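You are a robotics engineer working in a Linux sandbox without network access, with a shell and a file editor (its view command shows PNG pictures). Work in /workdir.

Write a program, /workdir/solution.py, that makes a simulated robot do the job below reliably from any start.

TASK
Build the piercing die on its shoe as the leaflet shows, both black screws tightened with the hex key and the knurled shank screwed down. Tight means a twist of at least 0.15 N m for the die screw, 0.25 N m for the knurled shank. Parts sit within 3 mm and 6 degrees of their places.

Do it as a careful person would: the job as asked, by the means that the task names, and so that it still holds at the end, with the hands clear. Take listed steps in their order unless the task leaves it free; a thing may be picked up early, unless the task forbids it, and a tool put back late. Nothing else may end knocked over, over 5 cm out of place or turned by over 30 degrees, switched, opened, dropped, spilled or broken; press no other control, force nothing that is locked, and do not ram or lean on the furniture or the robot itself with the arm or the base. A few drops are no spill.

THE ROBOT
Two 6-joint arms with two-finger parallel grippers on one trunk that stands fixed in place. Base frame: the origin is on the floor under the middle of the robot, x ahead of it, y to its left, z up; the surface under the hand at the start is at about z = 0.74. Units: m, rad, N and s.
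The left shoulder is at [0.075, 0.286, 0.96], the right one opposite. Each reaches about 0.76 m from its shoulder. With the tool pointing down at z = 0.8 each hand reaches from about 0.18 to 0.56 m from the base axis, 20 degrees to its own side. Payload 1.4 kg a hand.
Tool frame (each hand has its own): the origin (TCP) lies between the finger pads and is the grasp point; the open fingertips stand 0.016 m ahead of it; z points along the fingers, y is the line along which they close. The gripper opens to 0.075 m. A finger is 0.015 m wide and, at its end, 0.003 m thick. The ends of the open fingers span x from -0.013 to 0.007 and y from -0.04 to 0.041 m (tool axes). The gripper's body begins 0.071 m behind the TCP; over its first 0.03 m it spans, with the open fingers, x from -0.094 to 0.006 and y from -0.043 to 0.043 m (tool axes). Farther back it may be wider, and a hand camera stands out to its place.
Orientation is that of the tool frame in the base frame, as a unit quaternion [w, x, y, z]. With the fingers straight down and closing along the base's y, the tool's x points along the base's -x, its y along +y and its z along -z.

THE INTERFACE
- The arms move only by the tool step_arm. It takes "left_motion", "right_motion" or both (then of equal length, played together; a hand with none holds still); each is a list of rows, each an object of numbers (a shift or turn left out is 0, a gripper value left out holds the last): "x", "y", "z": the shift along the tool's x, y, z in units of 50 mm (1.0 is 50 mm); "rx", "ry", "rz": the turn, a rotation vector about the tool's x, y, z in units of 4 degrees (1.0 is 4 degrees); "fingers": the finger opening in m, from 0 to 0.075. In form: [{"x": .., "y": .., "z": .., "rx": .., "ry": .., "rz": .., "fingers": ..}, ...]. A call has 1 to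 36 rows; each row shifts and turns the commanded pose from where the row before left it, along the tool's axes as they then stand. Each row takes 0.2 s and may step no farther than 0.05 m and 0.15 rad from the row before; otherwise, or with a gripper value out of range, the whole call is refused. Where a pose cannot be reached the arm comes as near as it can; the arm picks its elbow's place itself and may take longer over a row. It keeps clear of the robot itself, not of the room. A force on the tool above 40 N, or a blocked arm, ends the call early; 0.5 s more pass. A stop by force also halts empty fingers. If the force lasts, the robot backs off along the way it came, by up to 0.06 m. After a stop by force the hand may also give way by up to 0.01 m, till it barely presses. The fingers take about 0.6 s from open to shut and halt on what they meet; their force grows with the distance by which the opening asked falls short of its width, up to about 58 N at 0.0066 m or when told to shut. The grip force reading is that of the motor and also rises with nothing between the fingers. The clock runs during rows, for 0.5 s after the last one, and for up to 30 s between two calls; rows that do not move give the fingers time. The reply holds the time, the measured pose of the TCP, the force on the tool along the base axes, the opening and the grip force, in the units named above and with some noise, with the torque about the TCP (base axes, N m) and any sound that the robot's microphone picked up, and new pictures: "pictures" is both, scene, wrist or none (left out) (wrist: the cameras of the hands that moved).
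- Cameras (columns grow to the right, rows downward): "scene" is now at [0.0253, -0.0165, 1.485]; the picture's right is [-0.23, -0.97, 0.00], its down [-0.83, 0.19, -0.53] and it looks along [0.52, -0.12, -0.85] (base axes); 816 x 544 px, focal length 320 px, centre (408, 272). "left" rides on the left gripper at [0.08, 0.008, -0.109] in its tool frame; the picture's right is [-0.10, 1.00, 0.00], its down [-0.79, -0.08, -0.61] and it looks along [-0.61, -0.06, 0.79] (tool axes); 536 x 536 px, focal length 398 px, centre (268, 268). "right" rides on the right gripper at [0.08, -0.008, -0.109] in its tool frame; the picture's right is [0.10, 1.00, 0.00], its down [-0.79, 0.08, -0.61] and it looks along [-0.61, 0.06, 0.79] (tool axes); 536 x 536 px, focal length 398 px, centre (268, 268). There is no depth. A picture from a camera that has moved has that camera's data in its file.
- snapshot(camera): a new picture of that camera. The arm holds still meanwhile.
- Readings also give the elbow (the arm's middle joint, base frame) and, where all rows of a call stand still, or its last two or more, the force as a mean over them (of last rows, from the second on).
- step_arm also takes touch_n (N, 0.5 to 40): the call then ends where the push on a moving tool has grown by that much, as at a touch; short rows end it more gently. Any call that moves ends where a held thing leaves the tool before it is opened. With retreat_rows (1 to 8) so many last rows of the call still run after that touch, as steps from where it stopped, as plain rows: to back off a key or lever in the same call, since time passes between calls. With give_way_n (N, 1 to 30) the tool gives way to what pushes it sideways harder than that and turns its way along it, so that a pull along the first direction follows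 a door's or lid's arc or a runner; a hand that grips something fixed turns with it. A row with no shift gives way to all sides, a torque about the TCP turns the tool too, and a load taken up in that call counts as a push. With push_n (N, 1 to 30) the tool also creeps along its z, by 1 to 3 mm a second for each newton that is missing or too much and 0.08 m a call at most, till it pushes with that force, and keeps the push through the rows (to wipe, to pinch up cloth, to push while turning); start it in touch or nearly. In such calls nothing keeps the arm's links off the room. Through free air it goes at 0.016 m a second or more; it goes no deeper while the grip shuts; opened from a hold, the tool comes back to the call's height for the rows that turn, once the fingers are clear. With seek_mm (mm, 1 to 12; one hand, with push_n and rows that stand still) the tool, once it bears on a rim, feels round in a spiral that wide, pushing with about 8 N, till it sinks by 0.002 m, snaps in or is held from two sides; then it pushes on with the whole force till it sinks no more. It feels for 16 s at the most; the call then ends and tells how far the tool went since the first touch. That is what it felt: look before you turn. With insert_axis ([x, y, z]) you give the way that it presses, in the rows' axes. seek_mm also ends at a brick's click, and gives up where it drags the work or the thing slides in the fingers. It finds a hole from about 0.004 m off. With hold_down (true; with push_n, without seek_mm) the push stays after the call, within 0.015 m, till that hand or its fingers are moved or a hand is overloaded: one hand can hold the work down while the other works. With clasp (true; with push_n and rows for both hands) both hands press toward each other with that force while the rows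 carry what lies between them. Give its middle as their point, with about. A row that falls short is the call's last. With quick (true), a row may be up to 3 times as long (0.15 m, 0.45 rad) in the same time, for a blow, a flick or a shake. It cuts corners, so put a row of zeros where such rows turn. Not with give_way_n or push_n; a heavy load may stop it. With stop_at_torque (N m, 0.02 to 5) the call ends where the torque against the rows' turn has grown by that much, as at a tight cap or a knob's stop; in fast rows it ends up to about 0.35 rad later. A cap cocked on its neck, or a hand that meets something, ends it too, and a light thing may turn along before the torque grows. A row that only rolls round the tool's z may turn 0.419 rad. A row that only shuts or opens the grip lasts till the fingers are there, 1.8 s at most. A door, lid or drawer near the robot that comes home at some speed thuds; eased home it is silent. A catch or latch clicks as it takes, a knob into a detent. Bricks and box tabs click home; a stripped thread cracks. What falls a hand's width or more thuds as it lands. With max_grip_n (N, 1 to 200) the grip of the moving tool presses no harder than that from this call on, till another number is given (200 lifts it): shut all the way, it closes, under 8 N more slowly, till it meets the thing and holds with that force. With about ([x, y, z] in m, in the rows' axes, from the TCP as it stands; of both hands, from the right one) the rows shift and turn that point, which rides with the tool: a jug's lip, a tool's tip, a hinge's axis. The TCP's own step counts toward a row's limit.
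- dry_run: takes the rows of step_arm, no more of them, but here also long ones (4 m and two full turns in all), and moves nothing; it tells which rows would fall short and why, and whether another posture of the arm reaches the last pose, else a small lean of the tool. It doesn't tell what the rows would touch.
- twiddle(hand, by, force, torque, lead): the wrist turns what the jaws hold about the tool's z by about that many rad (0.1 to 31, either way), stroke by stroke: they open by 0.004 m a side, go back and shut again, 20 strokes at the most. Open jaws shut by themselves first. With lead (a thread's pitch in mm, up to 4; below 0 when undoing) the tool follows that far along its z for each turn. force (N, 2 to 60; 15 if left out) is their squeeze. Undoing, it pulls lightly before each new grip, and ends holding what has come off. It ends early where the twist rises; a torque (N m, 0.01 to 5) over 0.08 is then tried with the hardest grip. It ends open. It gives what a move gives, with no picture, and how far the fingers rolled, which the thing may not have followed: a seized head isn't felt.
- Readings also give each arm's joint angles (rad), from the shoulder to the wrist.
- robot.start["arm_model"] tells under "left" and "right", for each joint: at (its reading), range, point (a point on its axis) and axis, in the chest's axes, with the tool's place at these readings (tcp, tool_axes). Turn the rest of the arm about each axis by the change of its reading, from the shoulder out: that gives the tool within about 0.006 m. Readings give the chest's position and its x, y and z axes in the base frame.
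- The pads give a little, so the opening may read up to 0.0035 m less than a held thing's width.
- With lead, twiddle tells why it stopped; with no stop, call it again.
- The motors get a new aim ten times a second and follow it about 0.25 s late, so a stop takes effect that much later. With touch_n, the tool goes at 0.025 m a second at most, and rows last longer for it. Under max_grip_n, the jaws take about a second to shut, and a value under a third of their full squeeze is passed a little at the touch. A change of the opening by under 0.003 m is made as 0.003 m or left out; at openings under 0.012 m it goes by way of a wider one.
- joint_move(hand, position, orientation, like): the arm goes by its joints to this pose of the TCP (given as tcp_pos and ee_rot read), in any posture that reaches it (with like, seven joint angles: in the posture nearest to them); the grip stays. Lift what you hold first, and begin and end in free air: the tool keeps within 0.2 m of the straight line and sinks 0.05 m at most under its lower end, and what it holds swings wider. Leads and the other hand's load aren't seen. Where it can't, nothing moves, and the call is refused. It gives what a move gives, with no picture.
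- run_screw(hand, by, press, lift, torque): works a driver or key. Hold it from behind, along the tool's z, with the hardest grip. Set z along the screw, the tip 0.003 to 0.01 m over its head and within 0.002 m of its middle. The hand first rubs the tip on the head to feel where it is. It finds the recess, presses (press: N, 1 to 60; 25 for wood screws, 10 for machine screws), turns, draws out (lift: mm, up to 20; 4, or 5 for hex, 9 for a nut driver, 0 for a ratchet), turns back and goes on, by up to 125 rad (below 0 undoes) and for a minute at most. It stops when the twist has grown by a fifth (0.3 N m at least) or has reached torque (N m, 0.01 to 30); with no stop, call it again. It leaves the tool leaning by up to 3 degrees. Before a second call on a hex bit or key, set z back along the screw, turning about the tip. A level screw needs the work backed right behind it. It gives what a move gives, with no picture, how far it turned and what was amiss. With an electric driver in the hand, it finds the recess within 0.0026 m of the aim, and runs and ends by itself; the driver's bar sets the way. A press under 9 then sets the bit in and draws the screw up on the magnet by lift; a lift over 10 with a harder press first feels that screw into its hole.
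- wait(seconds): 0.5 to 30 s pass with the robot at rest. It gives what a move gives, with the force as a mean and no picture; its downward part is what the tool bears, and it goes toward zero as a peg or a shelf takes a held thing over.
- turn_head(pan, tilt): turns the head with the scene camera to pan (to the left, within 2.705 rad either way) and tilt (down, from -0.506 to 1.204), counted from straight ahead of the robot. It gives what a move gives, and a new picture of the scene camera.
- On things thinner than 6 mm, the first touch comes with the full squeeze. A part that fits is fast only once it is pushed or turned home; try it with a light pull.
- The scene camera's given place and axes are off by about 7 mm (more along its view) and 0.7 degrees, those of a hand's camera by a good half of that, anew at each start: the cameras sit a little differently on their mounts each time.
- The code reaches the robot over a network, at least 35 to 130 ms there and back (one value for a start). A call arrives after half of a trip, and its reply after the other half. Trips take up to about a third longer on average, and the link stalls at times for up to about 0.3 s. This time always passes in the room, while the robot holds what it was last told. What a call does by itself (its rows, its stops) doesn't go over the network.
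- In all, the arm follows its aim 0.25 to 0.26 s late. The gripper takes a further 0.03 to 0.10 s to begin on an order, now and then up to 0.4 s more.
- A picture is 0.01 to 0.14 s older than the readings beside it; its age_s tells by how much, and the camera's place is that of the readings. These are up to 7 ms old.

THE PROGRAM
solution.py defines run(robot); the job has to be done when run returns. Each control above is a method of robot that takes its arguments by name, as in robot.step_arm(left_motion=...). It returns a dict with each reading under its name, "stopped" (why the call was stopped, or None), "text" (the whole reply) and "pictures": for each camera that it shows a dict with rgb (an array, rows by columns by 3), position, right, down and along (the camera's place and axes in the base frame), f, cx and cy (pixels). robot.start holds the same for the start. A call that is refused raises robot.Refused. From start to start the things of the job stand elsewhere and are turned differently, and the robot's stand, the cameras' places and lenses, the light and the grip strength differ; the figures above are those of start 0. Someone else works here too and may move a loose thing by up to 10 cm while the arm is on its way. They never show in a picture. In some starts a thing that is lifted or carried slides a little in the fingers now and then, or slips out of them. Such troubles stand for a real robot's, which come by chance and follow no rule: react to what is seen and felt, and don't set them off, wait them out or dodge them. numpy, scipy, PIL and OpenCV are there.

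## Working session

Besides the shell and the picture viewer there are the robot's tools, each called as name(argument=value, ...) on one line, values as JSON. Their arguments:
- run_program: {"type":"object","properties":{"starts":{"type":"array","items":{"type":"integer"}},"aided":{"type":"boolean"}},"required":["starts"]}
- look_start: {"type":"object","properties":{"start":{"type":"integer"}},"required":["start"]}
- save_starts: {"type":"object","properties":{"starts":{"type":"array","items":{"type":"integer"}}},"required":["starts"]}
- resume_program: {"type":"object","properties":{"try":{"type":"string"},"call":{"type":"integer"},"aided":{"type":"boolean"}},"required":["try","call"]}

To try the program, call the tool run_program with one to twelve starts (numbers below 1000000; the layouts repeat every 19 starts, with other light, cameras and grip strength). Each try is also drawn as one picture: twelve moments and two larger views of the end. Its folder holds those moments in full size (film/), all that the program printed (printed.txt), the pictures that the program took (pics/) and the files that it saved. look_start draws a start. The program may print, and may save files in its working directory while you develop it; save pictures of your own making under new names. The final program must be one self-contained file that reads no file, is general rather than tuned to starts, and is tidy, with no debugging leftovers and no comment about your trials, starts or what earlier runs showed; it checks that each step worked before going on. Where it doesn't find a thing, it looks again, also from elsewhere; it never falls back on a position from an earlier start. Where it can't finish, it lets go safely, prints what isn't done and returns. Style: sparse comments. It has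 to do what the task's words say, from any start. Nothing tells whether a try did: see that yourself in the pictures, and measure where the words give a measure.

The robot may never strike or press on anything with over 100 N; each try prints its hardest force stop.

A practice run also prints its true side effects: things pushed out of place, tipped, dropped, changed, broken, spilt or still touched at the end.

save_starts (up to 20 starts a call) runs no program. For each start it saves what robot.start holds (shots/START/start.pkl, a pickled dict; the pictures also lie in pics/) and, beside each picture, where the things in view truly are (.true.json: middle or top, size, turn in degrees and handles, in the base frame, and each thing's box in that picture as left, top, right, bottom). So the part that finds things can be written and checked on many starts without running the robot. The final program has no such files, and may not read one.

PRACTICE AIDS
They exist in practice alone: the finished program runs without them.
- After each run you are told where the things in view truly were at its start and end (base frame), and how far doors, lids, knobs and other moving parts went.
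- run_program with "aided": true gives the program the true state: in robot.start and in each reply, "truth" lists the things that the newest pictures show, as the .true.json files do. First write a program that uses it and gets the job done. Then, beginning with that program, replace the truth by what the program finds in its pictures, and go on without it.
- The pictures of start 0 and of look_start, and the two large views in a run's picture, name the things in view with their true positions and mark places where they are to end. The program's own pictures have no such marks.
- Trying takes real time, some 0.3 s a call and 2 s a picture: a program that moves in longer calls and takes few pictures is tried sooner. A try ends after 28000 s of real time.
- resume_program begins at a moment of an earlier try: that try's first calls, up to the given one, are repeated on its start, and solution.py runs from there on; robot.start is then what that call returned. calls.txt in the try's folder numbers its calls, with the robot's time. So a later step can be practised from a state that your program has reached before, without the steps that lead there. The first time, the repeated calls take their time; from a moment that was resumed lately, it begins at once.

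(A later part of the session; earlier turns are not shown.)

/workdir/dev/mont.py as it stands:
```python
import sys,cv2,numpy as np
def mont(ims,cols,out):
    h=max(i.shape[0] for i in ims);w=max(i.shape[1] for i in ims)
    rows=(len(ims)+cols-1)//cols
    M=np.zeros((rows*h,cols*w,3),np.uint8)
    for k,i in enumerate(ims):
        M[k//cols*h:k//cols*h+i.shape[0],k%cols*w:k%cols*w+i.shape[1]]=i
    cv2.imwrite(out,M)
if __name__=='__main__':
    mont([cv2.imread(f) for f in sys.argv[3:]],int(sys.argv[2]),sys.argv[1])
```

```bash
cd /workdir && cat src/m3_things.py src/m8b_screw.py
```

```text
# ---------------------------------------------------------------- things

COLOURS = ['steel', 'polished', 'black', 'brass', 'bronze', 'blue', 'grey', 'bright', 'hole', 'cream', 'red']


def ring(x, y, z, radius, count=24):
    """Points on a level circle and their tangents."""
    a = np.arange(count) * 2 * np.pi / count
    return np.c_[x + radius * np.cos(a), y + radius * np.sin(a), z + 0 * a], np.c_[-np.sin(a), np.cos(a), 0 * a]


def polygon(corners, step):
    """Points along a closed polygon and their tangents."""
    sides = np.roll(corners, -1, 0) - corners
    ends = np.r_[0, np.cumsum(norm(sides, axis=1))]
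    count = max(int(ends[-1] / step), 8)
    at = (np.arange(count) + 0.5) * ends[-1] / count
    i = np.searchsorted(ends, at) - 1
    tangents = unit(sides[i])
    return corners[i] + tangents * (at - ends[i])[:, None], tangents


class Solid:
    """An upright cylinder (one size) or slab with cut corners (two sizes), from z0 to z1."""

    def __init__(self, z0, z1, size, colour, corner=0.0, chamfer=0.6, at=np.eye(4)):
        self.round = np.isscalar(size)
        self.half = np.r_[np.ones(2) * size, z1 - z0] / 2
        self.pose = at @ shift(z=(z0 + z1) / 2)
        self.colour, self.corner, self.chamfer = colour, corner, chamfer
        h = self.half[2]
        self.vertices = np.vstack([self.section(z, inset) for z, inset in
                                   ((-h, chamfer), (chamfer - h, 0), (h - chamfer, 0), (h, chamfer))])

    def section(self, z, inset=0.0):
        a, b = self.half[:2] - inset
        if self.round:
            return apply(self.pose, ring(0, 0, z, a)[0])
        c = max(self.corner, 0.1)
        half = np.array([(a, b - c), (a - c, b), (c - a, b), (-a, b - c)])
        return apply(self.pose, np.c_[np.vstack([half, -half]), np.full(8, z)])

    def surface(self, step):
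        """Points on the solid, and their normals times the area that each stands for."""
        a, b, h = self.half
        levels = max(round(2 * h / step), 2)
        points, normals = [], []
        for z in ((np.arange(levels) + 0.5) / levels * 2 - 1) * h:
            around, tangents = polygon(self.section(z), step)
            points.append(around)
            normals.append(np.cross(tangents, self.pose[:3, 2]) * norm(np.diff(around, axis=0), axis=1).max() * 2 * h / levels)
        fine = min(step * 0.7, a / 2.6)
        x, y = np.meshgrid(*(np.arange(0.5 - round(w / fine), round(w / fine)) * w / round(w / fine) for w in (a, b)))
        inside = np.hypot(x, y) < a if self.round else abs(x) + abs(y) < a + b - self.corner
        for s in (-1, 1):
            points.append(apply(self.pose, np.c_[x[inside], y[inside], np.full(inside.sum(), s * h)]))
            normals.append(np.tile(s * self.pose[:3, 2] * 4 * a * b / x.size, (inside.sum(), 1)))
        return np.vstack(points), np.vstack(normals)


class Shape:
    """Solids, and the mouths (x, y, z, radius) of the holes in their top faces."""

    def __init__(self, solids, holes=()):
        self.solids, self.holes = solids, np.reshape(holes, (-1, 4))
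        self.vertices = np.vstack([s.vertices for s in solids])
        self.height = self.vertices[:, 2].max()
        self.radius = norm(self.vertices[:, :2], axis=1).max()
        self.round = all(s.round for s in solids)
        self.skin = np.vstack([polygon(s.section(z), 8 + self.radius / 10)[0] for s in solids
                               for z in np.linspace(-s.half[2], s.half[2], 2 + int(s.half[2] / 8))])
        faces = [s.surface(1.6 + (self.radius + self.height / 4) / 14) for s in solids]
        self.points, self.normals = (np.vstack(column) for column in zip(*faces))
        self.colours = np.repeat([COLOURS.index(s.colour) for s in solids], [len(f[0]) for f in faces])
        for x, y, z, radius in self.holes:
            mouth = (norm(self.points[:, :2] - (x, y), axis=1) < radius) & (self.normals[:, 2] != 0)
            self.colours[mouth] = COLOURS.index('hole')


def turned(*steps, bore=0):
    """A round part from its (length, diameter, colour) steps, foot first."""
    levels = np.cumsum([0] + [step[0] for step in steps])
    solids = [Solid(z0, z1, d, colour) for z0, z1, (_, d, colour) in zip(levels, levels[1:], steps)]
    return Shape(solids, [(0, 0, levels[-1], bore / 2)] if bore else ())


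def drilled(size, corner, height, colour, holes, extras=()):
    return Shape([Solid(0, height, size, colour, corner, 0.3), *extras], [(x, y, height, r) for x, y, r in holes])


def clamps(x, size, height, colour):
    return [solid for s in (-1, 1) for solid in (Solid(0, height, size, colour, at=shift(s * x)),
                                                 Solid(height, height + 7, 15, colour, at=shift(s * x)))]


PINS, SCREWS = ((-23, 18), (23, -18)), ((23, 18), (-23, -18))
PILLARS, PUNCHES = ((-58, 0), (58, 0)), ((-12.5, 0), (12.5, 0))
RACK_HOLES = ((-75, 55, 8.4), (-25, 55, 8.4), (25, 55, 5.4), (75, 55, 5.4), (-75, 0, 5.4), (-25, 0, 5.4),
              (25, 0, 4), (75, 0, 4), (-50, -55, 4.4), (0, -55, 8.4), (50, -55, 8.4))
LEAN = shift(z=4) @ rot_y(np.pi / 6)


def holes(places, radius):
    return [(x, y, radius) for x, y in places]


SHAPES = {
    'shoe': drilled((180, 100), 6, 25, 'grey', holes(PILLARS, 9) + holes(PINS, 5.9) + holes(SCREWS, 4.85),
                    clamps(104, (28, 40), 8, 'grey')),
    'rack': drilled((200, 165), 4, 25, 'cream', RACK_HOLES, clamps(111, (22, 22), 5, 'cream')),
    'block': drilled((68, 56), 3, 16, 'grey', holes(PINS, 6.1) + holes(SCREWS, 4.9) + holes(PUNCHES, 9.1)),
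    'plate': drilled((160, 50), 5, 18, 'bright', holes(PILLARS, 13.1) + holes(PUNCHES, 6.1) + [(0, 0, 5.1)]),
    'pin': turned((35, 10, 'steel')),
    'button': turned((16, 16, 'brass'), (9, 19, 'brass'), bore=10.5),
    'screw': turned((21, 8, 'black'), (8, 13, 'black')),
    'pillar': turned((110, 16, 'polished')),
    'spring': turned((50, 32, 'blue'), bore=18),
    'bush': turned((18, 24, 'bronze'), (9, 30, 'bronze'), bore=17),
    'punch': turned((37, 10, 'steel'), (10, 14, 'black')),
    'shank': turned((16, 7, 'black'), (10, 44, 'black'), (37, 20, 'steel')),
    'stand': drilled((50, 50), 3, 25, 'cream', [(0, 0, 4.4)], clamps(35, (20, 20), 4, 'cream')),
    'key': Shape([Solid(0, 100, 6.2, 'black'), Solid(100, 118, (80, 18), 'red', 3, 2.5)]),
    'leaflet': Shape([Solid(0, 300, (150, 423), 'cream', at=LEAN @ shift(74)), Solid(0, 4, (300, 423), 'cream', at=shift(149))]),
    'card': Shape([Solid(-1, 0, (297, 420), 'cream', chamfer=0)]),
    'die': Shape([Solid(25, 116, (160, 50), 'grey')]),
    'hand': Shape([Solid(-85, -45, (104, 96), 'black', at=shift(-44)), Solid(-215, -85, 80, 'black', at=shift(-44)),
                   Solid(-130, -98, (110, 50), 'black', at=shift(50))]),
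    'trunk': Shape([Solid(45, 116, (260, 850), 'grey', at=shift(38)), Solid(110, 800, 110, 'grey'),
                    *[Solid(110, 260, 120, 'grey', at=shift(60, y)) for y in (-300, 300)]]),
}


PARTS = {'pin': 2, 'block': 1, 'button': 2, 'screw': 2, 'pillar': 2, 'spring': 2, 'plate': 1, 'bush': 2, 'punch': 2,
         'shank': 1, 'key': 1}
REVERSIBLE = ('pin', 'pillar', 'spring')
# How far from upright a part comes to rest on a flat top, in degrees.
RESTS = {'pin': (0, 90), 'block': (0,), 'button': (0, 85, 180), 'screw': (81, 180), 'pillar': (90,),
         'spring': (0, 90), 'plate': (0,), 'bush': (0, 81, 180), 'punch': (0, 87), 'shank': (108,), 'key': (90,)}


def resting(kind, tilt):
    """Pose of a part that rests at the origin."""
    T = (rot_x if kind == 'key' else rot_y)(rad(tilt)) @ shift(z=-SHAPES[kind].height / 2)
    return shift(z=-apply(T, SHAPES[kind].vertices)[:, 2].min()) @ T


class Thing:
    seat = None

    def __init__(self, kind, pose):
        self.kind, self.shape, self.pose = kind, SHAPES[kind], pose
        self.firm = kind not in PARTS

    @property
    def middle(self):
        return apply(self.pose, UP * self.shape.height / 2)

    @property
    def top(self):
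        """Height of the level face on which a part may lie, or None."""
        if self.firm and self.kind in ('shoe', 'rack', 'block', 'plate'):
            return self.pose[2, 3] + self.shape.holes[0, 2]


def whole_hand(arm):
    """A hand with its fingers, as a thing that may be in the way of a view."""
    hand, fingers = Thing('hand', arm.pose), []
    for z, side in product(range(16, -56, -6), (-1, 1)):
        low, thick = (np.interp(5 - z, -FINGER[:, 0], FINGER[:, i]) for i in (1, 2))
        fingers.append(Solid(z - 8, z + 2, (11 - low, thick + 3), 'black',
                             at=shift((7 + low) / 2, side * (arm.width + thick + 1) / 2)))
    hand.shape = Shape(hand.shape.solids + fingers)
    return hand


class Obstacles:
    """Distances to the solids of some things."""

    def __init__(self, things):
        solids = [(t.pose @ s.pose, s) for t in things for s in t.shape.solids]
        self.back = np.array([inverse(T)[:3] for T, _ in solids]).reshape(-1, 3, 4)
        self.half = np.array([s.half for _, s in solids]).reshape(-1, 3, 1)
        self.round = np.array([s.round for _, s in solids], bool)

    def each(self, points, chosen=slice(None)):
        back, half, is_round = self.back[chosen], self.half[chosen], self.round[chosen]
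        local = abs(back[:, :, :3] @ points.T + back[:, :, 3:])
        local[is_round, 0] = np.hypot(local[is_round, 0], local[is_round, 1])
        local[is_round, 1] = 0
        local -= half
        return np.where(local.max(1) > 0, np.sqrt((np.maximum(local, 0) ** 2).sum(1)), local.max(1))

    def distance(self, points, horizon=30.0):
        """Distance of each point to the nearest solid, up to the horizon."""
        centre = points.mean(0)
        near = self.each(centre[None])[:, 0] < norm(points - centre, axis=1).max() + horizon
        return self.each(points, near).min(0, initial=horizon)

    def hidden(self, points, eye):
        """Which points lie behind a solid, seen from the eye."""
        start = self.back[:, :, :3] @ points.T + self.back[:, :, 3:]
        ray = self.back[:, :, :3] @ unit(eye - points).T
        ray[abs(ray) < 1e-9] = 1e-9
        half = self.half - 0.9
        a, b = (-half - start) / ray, (half - start) / ray
        enter, leave = np.minimum(a, b), np.maximum(a, b)
        s, r = start[self.round, :2], ray[self.round, :2]
        square = (r * r).sum(1)
        nearest = -(s * r).sum(1) / square
        room = nearest ** 2 - ((s * s).sum(1) - half[self.round, 0] ** 2) / square
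        chord = np.where(room > 0, np.sqrt(abs(room)), -1)
        enter[self.round, 0], leave[self.round, 0] = nearest - chord, nearest + chord
        return (np.maximum(enter.max(1), 0) < np.minimum(leave.min(1), norm(eye - points, axis=1))).any(0)


# ---------------------------------------------------------------- turning screws

PITCH = 1.25
KEY_PINCH = (-7, 0, -1)


def turned_by(pose, degrees):
    """An upright part's pose after a clockwise turn."""
    return pose @ rot_z(-rad(degrees))


class Stroke:
    """The longest of some clockwise turns that a hand can make with its hold on an upright part."""

    def __init__(self, body, thing, pose, arm, hold, opening, lengths):
        self.arm, self.hold, self.length, self.cost = arm, hold, 0, np.inf
        tools = np.array([turned_by(pose, a) @ hold.pose for a in range(0, 360, 6)])
        ease = np.minimum(arm.margin(tools), arm.margin(shift(z=20) @ tools))
        cloud, obstacles = body.cloud(arm, opening), Obstacles(body.others(thing))
        for i in np.nonzero(ease > 0.05)[0]:
            ease[i] = min(ease[i], body.gap(cloud, tools[i], obstacles) / 40)
        for length in lengths:
            worst = np.min([np.roll(ease, -k) for k in range(length // 6 + 1)], 0)
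            if worst.max() > 0.05:
                self.length, self.start = length, turned_by(pose, 6 * worst.argmax())
                self.cost = 0.12 / min(worst.max(), 0.6) + 600 / length
                break


class Screwer(Handler):
    """Tightens the screws with the key, and the shank by hand."""

    def wind(self, arm, tool, axis, length, torque):
        """Turns a tool pose clockwise about an upright axis. Returns whether the twist reached a torque."""
        path = [about(axis, -rad(a)) @ tool for a in range(6, length + 1, 6)]
        log = []  #dbg
        if self.follow(arm, path, 29, stop_at_torque=0.4):
            for angle in np.arange(wrap(-yaw_of(arm.pose @ inverse(tool)) - 1) + 1.09, rad(length + 3), 0.07):
                stopped = self.follow(arm, [about(axis, -angle) @ tool], 29)
                log.append(round(float(arm.torque[2]), 2))  #dbg
                if stopped or arm.torque[2] > torque:
                    break
        tight = arm.torque[2] > torque
        note('   wound', np.degrees(-yaw_of(arm.pose @ inverse(tool))), 'Tz', arm.torque[2], log[:12], 'F', arm.force, 'off', apply(arm.pose @ inverse(tool), axis) - axis)  #dbg
        self.follow(arm, [about(axis, rad(3 + 3 * tight)) @ arm.pose])
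        return tight

    def swing_back(self, arm, tool, axis):
        angle = wrap(yaw_of(tool @ inverse(arm.pose)) - 2) + 2
        self.follow(arm, [about(axis, a) @ tool for a in np.linspace(-angle, 0, 16)])
        self.anchor(arm)

    def key_plan(self, screws):
        """The stance at the stand, and a stroke for each screw."""
        best, obstacles = (np.inf,), Obstacles(self.others(self.key))
        for arm, tilt in product(self.arms, range(-16, 73, 8)):
            hold = Hold(shift(z=109) @ pointing(0, rad(tilt)) @ shift(*np.negative(KEY_PINCH)), KEY_PINCH, 18, 0)
            stances = []
            for end, skew in product((0, 180), (0, -6, 6, -12, 12, -17, 17, -22, 22)):
                seat = Seat(turned_by(self.home.pose, end + skew), [self.stand], 25)
                tool = seat.pose @ hold.pose
                margin = min(arm.margin(tool), arm.margin(shift(z=35) @ tool))
                if margin > 0.02 and self.gap(self.cloud(arm, 75), tool, obstacles) > 5:
                    cost = 0.12 / min(margin, 0.6) + (skew / 15) ** 2 + (tilt / 30) ** 2
                    stances.append(Stance(seat, arm, hold, tool, 35, 0, 40 + abs(skew), cost))
            if stances:
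                stance = min(stances, key=lambda s: s.cost)
                strokes = [Stroke(self, self.key, shift(*s.pose[:2, 3], 48), arm, hold, 18, (126, 66)) for s in screws]
                best = min(best, (stance.cost + sum(s.cost for s in strokes), stance, strokes), key=lambda way: way[0])
        if not np.isfinite(best[0]):
            raise Trouble('the key is out of reach')
        note('key plan', best[0], best[1].arm.name, 'tilt', np.degrees(np.arccos(-best[1].hold.pose[2, 2])), best[1].opening - 40, [s.length for s in best[2]])  #dbg
        return best[1:]

    def tighten(self, screw, stroke):
        """Sets the key into a screw and turns it, stroke by stroke."""
        arm, upright = stroke.arm, frame(stroke.start[:3, :3], 0)
        seat = Seat(screw.pose, [t for t in self.things if t.firm and t.kind in ('block', 'button')], 50)
        head = apply(screw.pose, UP * screw.shape.height)
        self.use(arm)
        self.travel(arm, shift(*head + 10 * UP) @ upright @ inverse(self.grip))
        swept = [turned_by(stroke.start, a) @ stroke.hold.pose for a in np.linspace(0, stroke.length, 7)]
        vantages = self.vantages(arm, head + np.outer((1, 15, 50), UP), swept)
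        tight = False
        for _ in range(4000 // stroke.length):
            views = self.observe(arm, vantages, seat)
            self.track(views)
            fit = Fit(views, screw, screw.pose, sliding(screw, screw.pose, 0.3, 0.001, 1),
                      self.others(screw) + [self.key], (4, 3, 2, 2))
            if fit.share > 0.4:
                screw.pose = fit.pose
            head, tip = apply(screw.pose, UP * screw.shape.height), self.grip[:3, 3]
            note('  head', head, fit.share, fit.count, self.near(screw), self.near(self.key))  #dbg
            goal = shift(*head) @ upright @ inverse(self.grip)
            tool = shift(z=-4) @ self.descend(arm, goal, tip, (7, 4.5, 2.5), 0.8)
            self.follow(arm, [tool], 3)
            note('   in', apply(arm.pose, tip) - apply(goal, tip), arm.force)  #dbg
            was_tight, tight = tight, self.wind(arm, tool, apply(tool, tip), stroke.length, 0.45)
            self.slide(arm, shift(z=14) @ arm.pose, 7)
            if tight and (was_tight or head[2] < 50.2):
                return
            self.swing_back(arm, shift(z=14) @ tool, head)
        raise Trouble('a screw does not get tight')

    def screw_down(self, shank, seat):
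        """Turns the standing shank by its knurled rim till it is tight in its seat."""
        strokes = [Stroke(self, shank, shift(z=3) @ seat.pose, arm, hold, 58, range(168, 40, -18))
                   for arm, hold in product(self.arms, holds('shank'))
                   if hold.width == 44 and hold.pinch[2] in (8, 11) and hold.pose[2, 2] < -0.3]
        stroke = min(strokes, key=lambda s: s.cost + s.hold.cost + 3 * s.hold.pose[2, 2])
        if not stroke.length:
            raise Trouble('the shank is out of reach')
        arm, axis, tool = stroke.arm, seat.entry, shift(z=-3) @ stroke.start @ stroke.hold.pose
        note('stroke', arm.name, stroke.length, stroke.cost, stroke.hold.pinch, 'tilt', np.degrees(np.arccos(-stroke.hold.pose[2, 2])))  #dbg
        self.use(arm)
        self.travel(arm, shift(z=55) @ tool, 58)
        height, tight = shank.pose[2, 3] - seat.pose[2, 3], False
        for count in range(2400 // stroke.length):
            goal = shift(z=max(height - count * PITCH * stroke.length / 360, 0.5)) @ tool
            self.slide(arm, goal)
            self.stay(arm, 1, fingers=0)
            note('  grip', arm.width, apply(arm.pose @ inverse(goal), axis) - axis, self.near(shank))  #dbg
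            gripped = arm.width > 40
            tight = gripped and self.wind(arm, shift(z=-2) @ goal, axis, stroke.length, 0.55)
            self.stay(arm, 1, fingers=58)
            if tight or not gripped:
                break
            self.swing_back(arm, goal, axis)
        self.slide(arm, shift(z=55) @ arm.pose)
        shank.pose, shank.seat = seat.pose, seat
        self.inspect(shank, self.observe(arm, self.vantages(arm, seat.entry + np.outer((6, 14), UP), [arm.pose]), seat))
        if not tight:
            raise Trouble('the shank does not get tight')
```

```bash
cd /workdir && cat src/m6_survey.py; cat dev/x_common.py dev/x_f.py dev/data.py dev/s.sh dev/sec.sh dev/sh.py
```

```text
# ---------------------------------------------------------------- getting to know the bench

class Surveyor(Body):
    """Finds the things on the bench and keeps track of them."""

    @property
    def key(self):
        return next((t for t in self.things if t.kind == 'key'), None)

    def find_fixtures(self):
        for arm in self.arms:
            self.park(arm)
        for pan in (0, -0.35, 0.35, -0.7, 0.7):
            scene = View(self.take(self.robot.turn_head(pan=pan, tilt=1.0))['pictures']['scene'])
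            found = [Overview(scene).find(kind) for kind in ('shoe', 'rack', 'key', 'leaflet')]
            if all(found):
                self.scene = scene
                self.shoe, self.rack, _, self.leaflet = found
                self.things += found
                return
        raise Trouble('the shoe, the rack, the key and the leaflet were not all found')

    def calibrate(self):
        fixtures = [self.shoe, self.rack]
        self.calibration = calibration = Calibration(self.arms, fixtures)
        obstacles = Obstacles(self.things)
        self.views = []
        for arm in self.arms:
            cloud, choices = self.cloud(arm, 75), []
            for thing in fixtures * 2000:
                T = self.aim(arm, apply(thing.pose, UP * 25), *self.random.uniform((230, -100, -30, -30), (520, 100, 45, 30)))
                if T[0, 3] > 200 and arm.margin(T) > 0.1 and self.gap(cloud, T, obstacles, 60) > 25:
                    choices.append((T, thing, arm.joints_for(T), inverse(T @ arm.eye) @ thing.pose))
                    if len(choices) > 100:
                        break
            note(arm.name, 'choices', len(choices))  #dbg
            views, good = [], 0
            while choices and good < 9 and len(views) < 14:
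                T, thing, _, _ = choices.pop(np.argmax([calibration.gain(arm, *c[1:], good) for c in choices]))
                if not self.visit(arm, T):
                    continue
                views.append(self.look(arm))
                LOG.append(('cal', arm.name, thing.kind, views[-1].rgb, arm.q, arm.slack, arm.width))  #dbg
                if calibration.add(views[-1], thing, self.others(thing)) is not None:
                    calibration.solve()
                    good += 1
            if len(views) > 3 and (tips := find_fingertips(views)) is not None:
                calibration.tips.append((views[0], tips))
            self.views += views
            self.park(arm)
        calibration.solve(3)
        for arm in self.arms: e = arm.error; note(arm.name, np.degrees(e[:11]), e[11:14], np.degrees(e[14:16]), e[17:20], np.degrees(e[20:]))  #dbg
        note('resid', np.median(abs(np.array(calibration.residuals)), 0), [np.r_[t.pose[:2, 3], yaw_of(t.pose) * 57.3] for t in fixtures])  #dbg

    def map_bench(self):
        """Sets the scene picture right by the calibrated shoe and rack, and finds the rest of the fixed things."""
        overview = Overview(self.scene)
        seen, true = [], []
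        for thing in (self.shoe, self.rack):
            pose = overview.find(thing.kind).pose
            pose = Fit([self.scene], thing, pose, sliding(thing, pose, 4, 0.04), (), (3, 2, 2)).pose
            corners = thing.shape.solids[0].section(thing.shape.solids[0].half[2])
            seen.append(self.scene.project(apply(pose, corners)))
            true.append(apply(thing.pose, corners))
        seen, true, first = np.vstack(seen), np.vstack(true), self.scene.pose
        spread = np.r_[[15] * 3, [0.03] * 3]

        def misses(x):
            self.scene.pose = first @ twist(x * spread)
            return np.r_[(self.scene.project(true) - seen).ravel() / 1.5, x]

        misses(least_squares(misses, np.zeros(6)).x)
        overview = Overview(self.scene)
        self.bench = overview.bench().astype(float)
        self.bench[self.bench[:, 0] > self.bench[:, 0].mean(), 0] -= 45  # posts stand on its back edge
        for thing in (self.key, self.leaflet):
            thing.pose = (overview.find(thing.kind) or thing).pose
        self.key.pose = flat(*self.key.pose[:2, 3], yaw_of(self.shoe.pose), 6)
        self.stand = Thing('stand', shift(z=-6) @ self.key.pose)
        self.things.append(self.stand)

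    def on_bench(self, points, inset):
        outline = self.bench.astype(np.float32)
        return np.array([cv2.pointPolygonTest(outline, (float(p[0]), float(p[1])), True) > inset for p in points])

    def sweep(self, points, times=1.5, arms=None):
        """Takes pictures till each point has been seen some times, from near and from different sides."""
        obstacles = Obstacles(self.others())
        choices, worth, rays = [], [], []
        for arm in arms or self.arms:
            cloud = self.cloud(arm, 75)
            for point in points[self.random.integers(len(points), size=min(500, 150 + 5 * len(points)))]:
                T = self.aim(arm, point, *self.random.uniform((200, -80, -25, -15), (440, 80, 35, 15)))
                if arm.margin(T) > 0.05 and self.gap(cloud, T, obstacles) > 15:
                    camera = T @ arm.eye
                    local = apply(inverse(camera), points)
                    u, v = (local[:, :2] / np.maximum(local[:, 2:], 1) * 398).T
                    clear = (abs(u) < 235) & (v > -235) & ((v < -75) | (abs(u) < 70) & (v < 100))
                    clear &= ~obstacles.hidden(points, camera[:3, 3])
                    choices.append((arm, T))
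                    rays.append(unit(camera[:3, 3] - points))
                    worth.append(clear * np.clip(4 * rays[-1][:, 2] - 1.6, 0, 1)
                                 * np.interp(norm(local, axis=1), (200, 380, 520), (1, 0.8, 0)))
        worth, rays = np.array(worth), np.array(rays)
        need, chosen = np.full(len(points), float(times)), []
        while choices and len(chosen) < 36:
            gains = (worth * np.minimum(need, 1)).sum(1)
            best = gains.argmax()
            if gains[best] < 0.1 + len(points) / 160:
                break
            chosen.append(choices[best])
            need = np.maximum(need - worth[best], 0)
            worth = worth * np.where(((rays * rays[best]).sum(2) > 0.94) & (worth[best] > 0.3), 0.15, 1)
            worth[best] = 0
        views = []
        for arm, T in sorted(chosen, key=lambda c: (c[0].side, c[0].solve(c[1])[0])):
            if self.visit(arm, T):
                views.append(self.look(arm))
                LOG.append(('pic', arm.name, 'sweep', views[-1].rgb, arm.q, arm.slack, arm.width))  #dbg
        note('sweep', len(points), len(views), (need > 0.5).sum(), (need >= times).sum())  #dbg
        return views

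    def locate_key(self):
        around = apply(self.stand.pose, [(x, y, z) for x, z in ((-35, 126), (35, 126), (-40, 20), (40, 20)) for y in (-20, 20)])
        views = self.sweep(around, 2.5)
        others = self.others(self.key, self.stand)
        evidence = [Evidence(view, self.bench, others) for view in views]
        for thing, span in ((self.key, 32), (self.stand, 16)):
            guess = Guess(thing.kind, thing.pose, evidence, others).search(span, rad(8))
            pose = guess.thing.pose
            fit = Fit(views, thing, pose, sliding(thing, pose, 3, 0.05, 1), others)
            note(thing.kind, guess.quality, guess.cover, fit.share, pose[:3, 3] - thing.pose[:3, 3], fit.pose[:3, 3], yaw_of(fit.pose) * 57.3)  #dbg
            self.stand.pose = flat(*fit.pose[:2, 3], yaw_of(self.shoe.pose))
            thing.pose = fit.pose
            others.append(thing)
        self.home = Thing('key', self.key.pose)
        for view in views: shot(self, view, 'key', self.key, self.stand, half=200)  #dbg
        return views

    def locate_leaflet(self, views):
        face = LEAN @ shift(z=148.5) @ rot_y(-np.pi / 2)
        card = Thing('card', self.leaflet.pose @ shift(-5) @ face)
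        fit = Fit(views, card, card.pose, sliding(card, card.pose, 6, 0.03, 1), self.others(self.leaflet), (10, 6, 4, 2, 2))
        note('leaflet', fit.share, fit.count, fit.moved)  #dbg
        self.leaflet.pose = (fit.pose if fit.share > 0.3 else card.pose) @ inverse(face)

    def fixed(self):
        return [t for t in self.things if t.firm or t.kind == 'key']

    def take_stock(self):
        views = self.locate_key() + self.sweep(self.bench_points())
        for view in self.views:
            view.update()
        self.locate_leaflet(self.views + views)
        self.identify(self.views + views, np.r_[self.bench.min(0), self.bench.max(0)], (None,))
        for _ in range(2):
            if self.missing():
                self.search(self.shoe.middle, np.inf, 0)
        self.headroom = 0.0

    def missing(self):
        return Counter(PARTS) - Counter(t.kind for t in self.things)

    def identify(self, views, box, supports):
        evidence = [Evidence(view, self.bench, self.things) for view in views]
        self.things += [g.thing for g in recognise(self.missing(), evidence, self.things, box, supports)]

    def search(self, centre, radius, doubt):
        """Looks around a point for the missing parts, and for those that were thought to lie within doubt of it."""
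        self.things = [t for t in self.things if t in self.fixed() or norm((t.middle - centre)[:2]) >= doubt]
        supports = [t for t in self.things if t.top and norm((t.middle - centre)[:2]) < radius + 100]
        points = np.vstack([self.bench_points(), *(apply(t.pose, t.shape.skin[-16:] * (0.7, 0.7, 0)) + UP * 35 for t in supports)])
        headroom, self.headroom = self.headroom, max(self.headroom, 75)
        views = self.sweep(points[norm((points - centre)[:, :2], axis=1) < radius + 30], 2.2)
        self.headroom = headroom
        box = np.r_[np.maximum(self.bench.min(0), centre[:2] - radius - 60), np.minimum(self.bench.max(0), centre[:2] + radius + 60)]
        self.identify(views, box, (None, *supports))

    def find_again(self, thing):
        self.things.remove(thing)
        for radius, doubt in ((130, 130), (300, 130), (np.inf, 0), (np.inf, np.inf)):
            self.search(thing.middle, radius, doubt)
            if not self.missing():
                return

    def bench_points(self):
        """Places on the bench within reach and in front of the leaflet."""
        grid = np.mgrid[150:1000:30, -1100:1100:30, 15:16].reshape(3, -1).T.astype(float)
        reach = np.min([norm(grid[:, :2] - arm.base[:2], axis=1) for arm in self.arms], 0)
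        return grid[self.on_bench(grid, 15) & (reach < 700) & (Obstacles(self.things).distance(grid) > 3)]


import sys,types
_m=types.ModuleType('lib');_m.__dict__.update(globals());sys.modules['lib']=_m
for _c in list(globals().values()):
    if isinstance(_c,type) and _c.__module__=='<run_path>': _c.__module__='lib'
KIND={'guide pillar':'pillar','dowel pin':'pin','die button':'button','die spring':'spring','punch':'punch','die screw':'screw','guide bush':'bush','punch plate':'plate','die block':'block','knurled shank':'shank','red hex key':'key','leaflet':'leaflet'}
def finish(b,extra=None):
    st={k:v for k,v in b.robot.start.items() if k!='pictures'}
    st['pictures']={k:{a:c for a,c in v.items() if a!='rgb'} for k,v in b.robot.start['pictures'].items()}
    pickle.dump(dict(start=st,log=LOG,err=[a.error for a in b.arms],things=[(t.kind,t.pose) for t in b.things],sight=[(s[0].name,s[1],s[2],s[3].kind,s[4],s[5]) for s in b.calibration.sightings],tips=[(v.arm.name,p) for v,p in b.calibration.tips],scene=(b.scene.rgb,b.scene.f,b.scene.pose),truth=getattr(b,'alltruth',None),extra=extra,bench=getattr(b,'bench',None)),open('log.pkl','wb'))
def gather(b,r):
    if not hasattr(b,'alltruth'): b.alltruth={}
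    if r.get('truth'): b.truth=r['truth']
    for t in r.get('truth') or []: b.alltruth[(t['name'],tuple(np.round(t['centre'],2)))]=t
def snap(b,arm,tag=''):
    r=b.robot.snapshot(camera=arm.name);gather(b,r);v=View(r['pictures'][arm.name],arm)
    LOG.append(('pic',arm.name,tag,v.rgb,arm.q,arm.slack,arm.width));return v
def shot(b,v,tag,*things,half=110):
    import copy
    b.shots=getattr(b,'shots',0)+1
    if not os.path.exists('shots'): os.mkdir('shots')
    im=np.clip((v.rgb[:,:,::-1]/255.)**.8*255,0,255).astype(np.uint8);s=360/half/2
    c=np.clip(v.project(things[0].middle).astype(int),half,536-half)
    im=cv2.resize(im[c[1]-half:c[1]+half,c[0]-half:c[0]+half],(360,360),interpolation=cv2.INTER_CUBIC)
    for t,col in zip(things,[(0,255,0),(0,255,255),(255,0,255),(255,255,0)]):
        P=edge_points(v,t,t.pose,[o for o in b.things if o is not t and o.kind!=t.kind or norm(o.middle-t.middle)>20])[0]
        for p in v.project(apply(t.pose,P)): cv2.circle(im,tuple(np.round(((p-c+half+.5)*s-.5)*8).astype(int).tolist()),6,col,-1,cv2.LINE_AA,3)
    cv2.putText(im,f'{b.calls} {tag} {things[0].kind}',(3,14),0,.5,(255,255,255),1,cv2.LINE_AA)
    cv2.imwrite(f'shots/{b.calls:04d}_{b.shots:03d}_{tag}.png',im)
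    pickle.dump(dict(view=v,tag=tag,things=things,all=b.things,held=b.held,grip=b.grip,bench=b.bench),open(f'shots/{b.calls:04d}_{b.shots:03d}_{tag}.pkl','wb'))
def save(b,tag=''):
    st={k:v for k,v in b.__dict__.items() if k not in('robot','reply','views','truth')}
    pickle.dump(st,open(f'state{b.calls}.pkl','wb'));note('== state',b.calls,tag)
def restore(cls,robot,f):
    b=cls.__new__(cls);b.__dict__.update(pickle.load(open('/workdir/runs/'+f,'rb')));b.robot=robot;b.views=[];b.__dict__.setdefault('holder',None)
    for t in b.things: t.shape=SHAPES[t.kind]
    for a in b.arms: a.__dict__.setdefault("astray",np.zeros(3))
    return b
def bye(b):
    for a in b.arms: b.park(a)
    b.robot.turn_head(pan=2.6,tilt=-0.4)


def tr(b,*names):
    return [(t['name'][:9],np.array(t['centre'])*1e3-BENCH,t['yaw'],t['tilt']) for t in getattr(b,'truth',[]) if any(n in t['name'] for n in names)]
def watch(b,arm,point,dist=170,tilt=(10,45)):
    obstacles=Obstacles(b.others());cloud=b.cloud(arm,75);best=None
    for _ in range(400):
        x=b.random.uniform((dist,-60,tilt[0],-10),(dist+120,60,tilt[1],10));T=b.aim(arm,point,*x)
        if arm.margin(T)>.05 and b.gap(cloud,T,obstacles)>15 and not Obstacles(b.others(b.key)).hidden(point[None],(T@arm.eye)[:3,3])[0]:
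            c=x[0]+abs(x[1])
            if best is None or c<best[0]: best=(c,T)
    return best[1]

def run(robot):
    R=open('/workdir/dev/RESUME').read().strip()
    if R: b=restore(Builder,robot,R)
    else: b=Builder(robot)
    t0=time.time()
    try:
        b.build()
    except Trouble as e:
        print('GAVE UP',e,b.jobs[0][0]);note('GAVE UP',e);save(b)
    b.withdraw()
    b.robot.turn_head(pan=2.6,tilt=-0.4)
    print('calls',b.calls,'real',round(time.time()-t0),'cpu',round(time.process_time()),'MB',__import__('resource').getrusage(0).ru_maxrss//1000)
from lib import *
import glob
from mont import mont
def load(f):
    d=pickle.load(open(f,'rb'))
    arms={n:Arm(n,d['start']) for n in('left','right')};V=[]
    for n,p,q,sl,w in d['views']:
        a=arms.get(n)
        if a: a.q,a.slack,a.width=q,sl,w
        V.append(View(p,a))
    T={}
    for L in d['truth']:
        for t in L or []: T[(t['name'],tuple(np.round(t['centre'],2)))]=t
    return arms,V,list(T.values())
def ortho(v,x0,x1,y0,y1,z,s):
    x,y=np.meshgrid(np.arange(x1,x0,-s),np.arange(y1,y0,-s),indexing='ij')
    return sample(v.rgb,v.project(np.dstack([x,y,0*x+z])))[:,:,::-1].copy()
class Run:
    def __init__(s,f):
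        if not f.endswith('pkl'): f=sorted(glob.glob(f'/workdir/runs/{f}/log.pkl'))[-1]
        s.d=d=pickle.load(open(f,'rb'));s.arms={n:Arm(n,d['start']) for n in('left','right')}
        for a,e in zip(s.arms.values(),d['err']): a.error=e
        s.things=[Thing(*t) for t in d['things']];s.truth=list((d['truth'] or {}).values())
        s.pics=[l for l in d['log'] if l[0] in('pic','cal')]
    def view(s,l):
        if isinstance(l,int): l=s.pics[l]
        a=s.arms[l[1]];a.q,a.slack,a.width=l[4:7];p=dict(s.d['start']['pictures'][l[1]],rgb=l[3]);v=View(p,a);v.tag=l[2];return v
    def thing(s,k): return [t for t in s.things if t.kind==k][0]
def overlay(v,things,centre=None,half=60,s=4,others=(),gamma=.8):
    im=np.clip((v.rgb[:,:,::-1]/255.)**gamma*255,0,255).astype(np.uint8)
    c=np.array([268,268]) if centre is None else np.clip(v.project(centre).astype(int),half,536-half)
    if centre is None: half=268
    im=cv2.resize(im[c[1]-half:c[1]+half,c[0]-half:c[0]+half],None,fx=s,fy=s,interpolation=cv2.INTER_CUBIC)
    for t in things:
        P=edge_points(v,t,t.pose,others)[0]
        for p in v.project(apply(t.pose,P)): cv2.circle(im,tuple(np.round(((p-c+half+.5)*s-.5)*8).astype(int).tolist()),7,(0,255,0),-1,cv2.LINE_AA,3)
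    return im
Arm.astray=np.zeros(3)
def state(f):
    b=Builder.__new__(Builder);b.__dict__.update(pickle.load(open('/workdir/runs/'+f,'rb')));b.__dict__.setdefault('holder',None);return b
def tilt_of(h): return round(np.degrees(np.arctan2(h.pose[0,2],-h.pose[2,2])))
def layout_dir(n): return '019_start1' if n==1 else f'024_start{n}' if n in(0,3,4,6,7,8,9) else f'025_start{n}'
def layout(n):
    b=layout0(n)
    for t in b.things: t.shape=SHAPES[t.kind]
    r=Run(layout_dir(n));b.views=[r.view(l) for l in r.pics];b.locate_leaflet(b.views);b.truth=r.truth
    b.bench[b.bench[:,0]>b.bench[:,0].mean(),0]-=45
    return b
def layout0(n): return state(layout_dir(n)+'/'+sorted(glob.glob(f'/workdir/runs/{layout_dir(n)}/state*.pkl'))[0].split('/')[-1])
exec('KIND='+open('/workdir/dev/x_common.py').read().split('KIND=')[1].split('def finish')[0])
#!/bin/bash
# s.sh RUNGLOB : events only
for d in /workdir/runs/$1; do echo "#### $(basename $d)"; sed 's/array//g; s/np.float64//g; s/  */ /g' $d/notes.txt | awk '/^== state/{s=$3" "$5" "$6} /PECK|LOST|TROUBLE|GAVE|REFUSED|STOP|tight path -[1-9][0-9]/{ if ($0 !~ /torque grew/) {k=$1; if (s!=ps){printf "\n[%s]", s; ps=s; pk=""; pl=""}; if (k=="PECK") printf "+"; else if ($0==pl) printf "*"; else {sub(/ the /," "); printf " %s;", substr($0,1,'${2:-50}')}; if (k!="PECK") pl=$0; pk=k}}' | cut -c1-${3:-330}; echo; done | grep -v '^$'
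#!/bin/bash
# sec.sh RUN state [grep -v] [head] [skip] [width]
f=$(ls -d /workdir/runs/$1 | tail -1)/notes.txt
awk "/^== state $2( |\$)/{f=1} f" $f | sed 's/array//g; s/np.float64//g; s/  */ /g; s/\[ /[/g; s/ \]/]/g; s/hand out of reach, approached as far as the arm can//' | grep -v "sight\| part \|overview${3:+\|$3}" | cut -c1-${6:-170} | tail -n +${5:-1} | head -${4:-40}
import sys,glob,cv2
from mont import mont
d=sorted(glob.glob(f'/workdir/runs/{sys.argv[1]}'))[-1];pat=sys.argv[2] if len(sys.argv)>2 else '';lo,hi=(int(a) for a in sys.argv[3:5]) if len(sys.argv)>4 else (0,1e9)
F=[f for f in sorted(glob.glob(d+'/shots/*.png')) if any(p in f.split('/')[-1] for p in pat.split(',')) and lo<=int(f.split('/')[-1][:4])<=hi][:16]
mont([cv2.imread(f) for f in F],4 if len(F)>6 or len(F)==4 else min(3,len(F)),'/workdir/v/a.png');print(len(F))
```

```bash
cd /workdir && dev/s.sh '050*' 60 700; dev/sec.sh 050_start10 226 '' 30
```

```text
#### 050_start10
[226 a pin] TROUBLE left hand does not get to its place; TROUBLE left hand does not get to its place;
[453 a screw] GAVE UP no screw is within reach;
#### 050_start11
[208 a pin]  STOP right stopped in row 6 (right hand): force on the tool; TROUBLE right hand does not get to its place; TROUBLE right hand does not get to its place;  STOP right None [('right hand out of reach, approached as f;  STOP right None [('right hand out of reach, approached as f;  STOP right None [('right hand out of reach, approached as f;  STOP right None [('right hand out of reach, approached as f;  STOP right None [('right hand out of reach, approached as f;  STOP right None [('right hand out of reach, approached as f;  STOP right None [('right hand out of reach, approached as f;  STOP right None [('right hand out of reach, approached as f;  STOP right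 None [('right hand out of 
[481 a screw] LOST screw is not where it was;
[574  ] TROUBLE a screw does not get tight;++++++
[2182  ] TROUBLE right hand does not get to its place; LOST key is not where it was;
[2601 the key] GAVE UP no key is within reach;
#### 050_start12
[1119  ]+
[1395 a bush] LOST bush is not where it was;
[1481 a bush] LOST bush did not come between the fingers;  STOP right stopped in row 20 (right hand): force on the too;  STOP right stopped in row 4 (right hand): force on the tool;  STOP right stopped in row 3 (right hand): force on the tool;  tight path -15.03 right [ 548.46 -527.53 225.54] [ 685.93 -; TROUBLE no clear path;  tight path -16.88 right [ 611.56 -440.89 170.84] [ 690. -49; TROUBLE no clear path;  tight path -15.13 right [ 615.43 -416.53 162.65] [ 686.75 -; TROUBLE no clear path;  tight path -16.67 right [ 562.71 -542.48 199.73] [ 688.37 -; TROUBLE no clear path;  tight path -15.12 right [ 582.37 -436.6 205.51] [ 689.85 -4; TROUBLE no clear path;  tight path -15.06 right [ 643.
#### 050_start13
[1637 a shank]++++++++++++++++++++++++++++ TROUBLE shank does not go in;++++++++++++++++++++++++++++ TROUBLE shank does not go in;++++++++++++++++++++++++++++ TROUBLE shank does not go in;++++++++++++++++++++++++++++ TROUBLE shank does not go in;++++++++++++++++++++++++++++ TROUBLE shank does not go in;++++++++++++++++++++++++++++ TROUBLE shank does not go in;++++++++++++++++++++++++++++ TROUBLE shank does not go in;++++++++++++++++++++++++++++ TROUBLE shank does not go in; GAVE UP shank could not be brought to its place;
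#### 050_start14
[356 a screw]+
[1050  ]++++++
[1217 a pillar]  tight path -18.0 right [ 432.03 -246.31 198.31] [ 163.73 -1;  STOP right None [('right hand out of reach, approached as f;  STOP right None [('right hand out of reach, approached as f;  tight path -18.0 right [ 431.41 -242.99 197.33] [ 163.73 -1;  STOP right None [('right hand out of reach, approached as f;  STOP right None [('right hand out of reach, approached as f;  tight path -18.0 right [ 431.21 -243.28 197.75] [ 163.73 -1;  STOP right None [('right hand out of reach, approached as f;  STOP right None [('right hand out of reach, approached as f;  STOP left None [('left hand out of reach, approached as far;  tight path -18.0 right [ 430.52 -242.94 197.57] [ 163.73 -1;  S
[1274 a spring]  STOP left None [('left hand out of reach, approached as far;
[1444 a bush]++
[1592 a shank]++++++++++++++++++++++++++++ TROUBLE shank does not go in;++++++++++++++++++++++++++++ TROUBLE shank does not go in;++++++++++++++++++++++++++++ TROUBLE shank does not go in;++++++++++++++++++++++++++++ TROUBLE shank does not go in; LOST shank is not in its place; TROUBLE right hand does not get to its place; TROUBLE shank lies otherwise than it seemed; TROUBLE shank lies otherwise than it seemed; GAVE UP shank could not be brought to its place;
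#### 050_start15
#### 050_start16
[163 a pin]+
[463  ]  tight path -18.0 right [450.97 24.12 151.82] [168.85 -17.94;  STOP right None [('right hand out of reach, approached as f;  STOP right None [('right hand out of reach, approached as f;  tight path -18.0 right [425.94 31.15 155.06] [168.85 -17.94;  STOP right None [('right hand out of reach, approached as f;  STOP right None [('right hand out of reach, approached as f;  tight path -18.0 right [425.96 31.23 155.58] [168.85 -17.94;  STOP right None [('right hand out of reach, approached as f;  STOP right None [('right hand out of reach, approached as f;  STOP left None [('left hand out of reach, approached as far;  STOP left None [('left hand out of reach, approached as far;  STOP left
[1010  ]  STOP right None [('right hand out of reach, approached as f;  STOP right None [('right hand out of reach, approached as f;  STOP right None [('right hand out of reach, approached as f;  STOP right None [('right hand out of reach, approached as f;  STOP right None [('right hand out of reach, approached as f;  STOP right None [('right hand out of reach, approached as f;  STOP right None [('right hand out of reach, approached as f;  STOP right None [('right hand out of reach, approached as f;  STOP right None [('right hand out of reach, approached as f;  STOP right None [('right hand out of reach, approached as f;
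[1597  ]  REFUSED left [-1.68 0.16 2.01] it found no way there; nothi;
[1628 a pillar] LOST pillar is not where it was; LOST pillar is not where it was; LOST pillar is not where it was;
[1964 a bush]++
[2107 a shank]  STOP right None [('right hand out of reach, approached as f;
#### 050_start9
[460 the screws] TROUBLE right hand does not get to its place; TROUBLE right hand does not get to its place;  tight path -11.55 right [ 601.62 -436.19 104.6 ] [ 580.72 -;
[940  ]  STOP right None [('right hand out of reach, approached as f;  STOP right None [('right hand out of reach, approached as f;  STOP right None [('right hand out of reach, approached as f;  STOP right None [('right hand out of reach, approached as f;
[1840 a shank]+
== state 226 fit a pin
pin plan left 11.73 0.41 tilt -88 [14.13 0. 24.49] drop 0 [523.23 280.26 5.] to [332.63 117.63 5.]
 spot pin q 2.6 1.0 share 0.69 62 [-1. -0.5 0.] [0.44 0.26 -0.17 -0.43]
 miss [2.03 1.49 -14.59]
TROUBLE the left hand does not get to its place
pin plan left 12.02 0.42 tilt 96 [-14.34 0. 30.51] drop 0 [522.89 280.14 4.91] to [332.63 117.63 5.]
 spot pin q 2.82 1.0 share 0.8 75 [0.5 -0.5 0.] [-0.2 -0.07 -0.04 -0.03]
 miss [1.85 0.97 -14.22]
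TROUBLE the left hand does not get to its place
pin plan left 13.93 0.42 tilt 96 [-14.34 0. 27.51] drop 0 [523.09 279.54 4.89] to [332.63 117.63 5.]
 lag left [-2.15 6.03 -0.06] [-2.01 6.02 0.24] None
 settle 2 [-0.5 0.4 0.8] [0.05 -0.01 -0.06]
 spot pin q 2.81 0.99 share 0.84 67 [0. -1. 0.] [0.3 0.06 -0.1 0.01]
 miss [-0.18 -0.67 -0.62]
 grip 8.4 10.0 [-0.52 -0.58 -0.37 -0.68 -0. 0.35]
 wide 0.85 46 0.82 45
 track 1 0.85 46 [1.03 0.47 -1.37] slip [-0.96 -0.33 1.82 0. 0.69 -0.11] arm [0. 0. -0.] [1.08 0.09 0.54]
 miss [-0.15 0.69 -0.2]
 down 1.31 -1 [-1.08 -1.32] F [0.9 -0.2 6.4] 1.3
pin plan right 2.77 2.26 tilt -40 [12.06 0. 36.15] drop 3 [345. 130. 5.] to [527.29 -86.24 5.]
 spot pin q 2.7 1.0 share 0.39 54 [-2.5 5. 0.] [-0.06 -0.63 -0.22 -0.11]
 wide 0.88 69 0.9 69
 miss [0.08 -0.33 0.33]
 grip 8.4 10.0 [-0.33 0.06 0.72 0.21 0.08 -0.18]
 vantages 100 [(1, 285, 166, 23), (1, 259, 107, 15)]
 host right 0.94 103 [1.56 1.15 -0.87 0.06 -0.02 0.01] [0.33 0.33 0.41]
 host left 0.75 205 [0.7 0.7 -0.03 0.15 0.16 -0.02] [0.5 0.34 0.37]
 host left 0.63 202 [-0.45 -0.61 0.17 0.05 0.27 -0.15] [0.36 0.66 0.36]
 wide 0.63 70 0.63 70
 track 3 0.63 70 [-1.17 -2.04 0.59] slip [-0.99 0.39 -0.28 -0.06 0.39 -0.02] arm [-1.59 -1.3 0.96] [0.29 0.31 0.34]
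```

```bash
cd /workdir && dev/sec.sh 050_start11 208 '' 30; cd dev; python sh.py 050_start10 spot 226 330; cp ../v/a.png ../v/b.png;  python sh.py 050_start11 spot 208 300
```

```text
== state 208 fit a pin
pin plan right 4.3 0.74 tilt -88 [13.1 0. 25.46] drop 0 [471.29 -153.86 5.] to [287.63 102.63 5.]
 spot pin q 2.83 1.0 share 0.67 70 [0.5 2. 0.] [0.33 -0.05 -0.88 0.29]
 miss [5.56 -3.4 -13.39]
 miss [5.71 -2.51 -10.83]
 STOP right stopped in row 6 (right hand): the force on the tool passed its limit at 43 N (the readings are from after the stop); the commanded pose is now the measured o
 miss [7.32 -5.88 -20.32]
TROUBLE the right hand does not get to its place
pin plan right 7.65 0.74 tilt -88 [14.13 0. 24.49] drop 0 [472.29 -151.93 4.56] to [287.63 102.63 5.]
 lag right [8.32 -3.44 0.14] [2.28 0.11 -2.03] None
 spot pin q 2.85 1.0 share 0.57 70 [0.5 0.5 0.] [0.03 -0.31 -0.73 -0.01]
 miss [5.1 -3.83 -14.4]
 miss [6.4 -3.01 -10.8]
 miss [5.96 -1.79 -9.94]
TROUBLE the right hand does not get to its place
pin plan right 8.23 0.74 tilt -88 [14.13 0. 24.49] drop 0 [472.85 -151.89 4.19] to [287.63 102.63 5.]
 spot pin q 2.83 1.0 share 0.69 70 [0.5 1. 0.] [-0.17 -0.22 -0.43 0.22]
 miss [0.2 -0.29 -0.83]
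 grip 8.8 10.0 [-0.16 0.06 -0.62 0.03 0.36 0.21]
 wide 0.78 27 0.78 27
 track 1 0.78 27 [0.33 0.45 -0.36] slip [-0.59 0.08 0.23 -0. 0.34 -0.02] arm [0. -0. -0.] [0.77 0.23 0.65]
 miss [0.26 -0.59 -2.46]
 down 1.15 -1 [-1.36 0.36] F [-3.6 -5.2 3.] 0.1
pin plan right 2.78 1.73 tilt -40 [12.06 0. 36.15] drop 3 [300. 115. 5.] to [472.61 -296.26 5.]
 spot pin q 2.91 1.0 share 0.57 54 [-1.5 1.5 0.] [-0.22 0.4 -0. 0.57]
 wide 0.54 69 0.74 69
 STOP right None [('right ', "row 1 (row 1: the arm would meet the robot's body; short by 0.003 m and 0.0 rad)")] [-0.1 -1.4 1.4] 24.1
 STOP right None [('right ', "row 1 (row 1: the arm would meet the robot's body; short by 0.003 m and 0.0 rad)")] [0.7 -2.1 0.4] 24.1
 miss [0.5 0.33 0.44]
 grip 8.4 10.0 [0.48 0.96 0.07 -0.05 0.26 -0.13]
6
5
```

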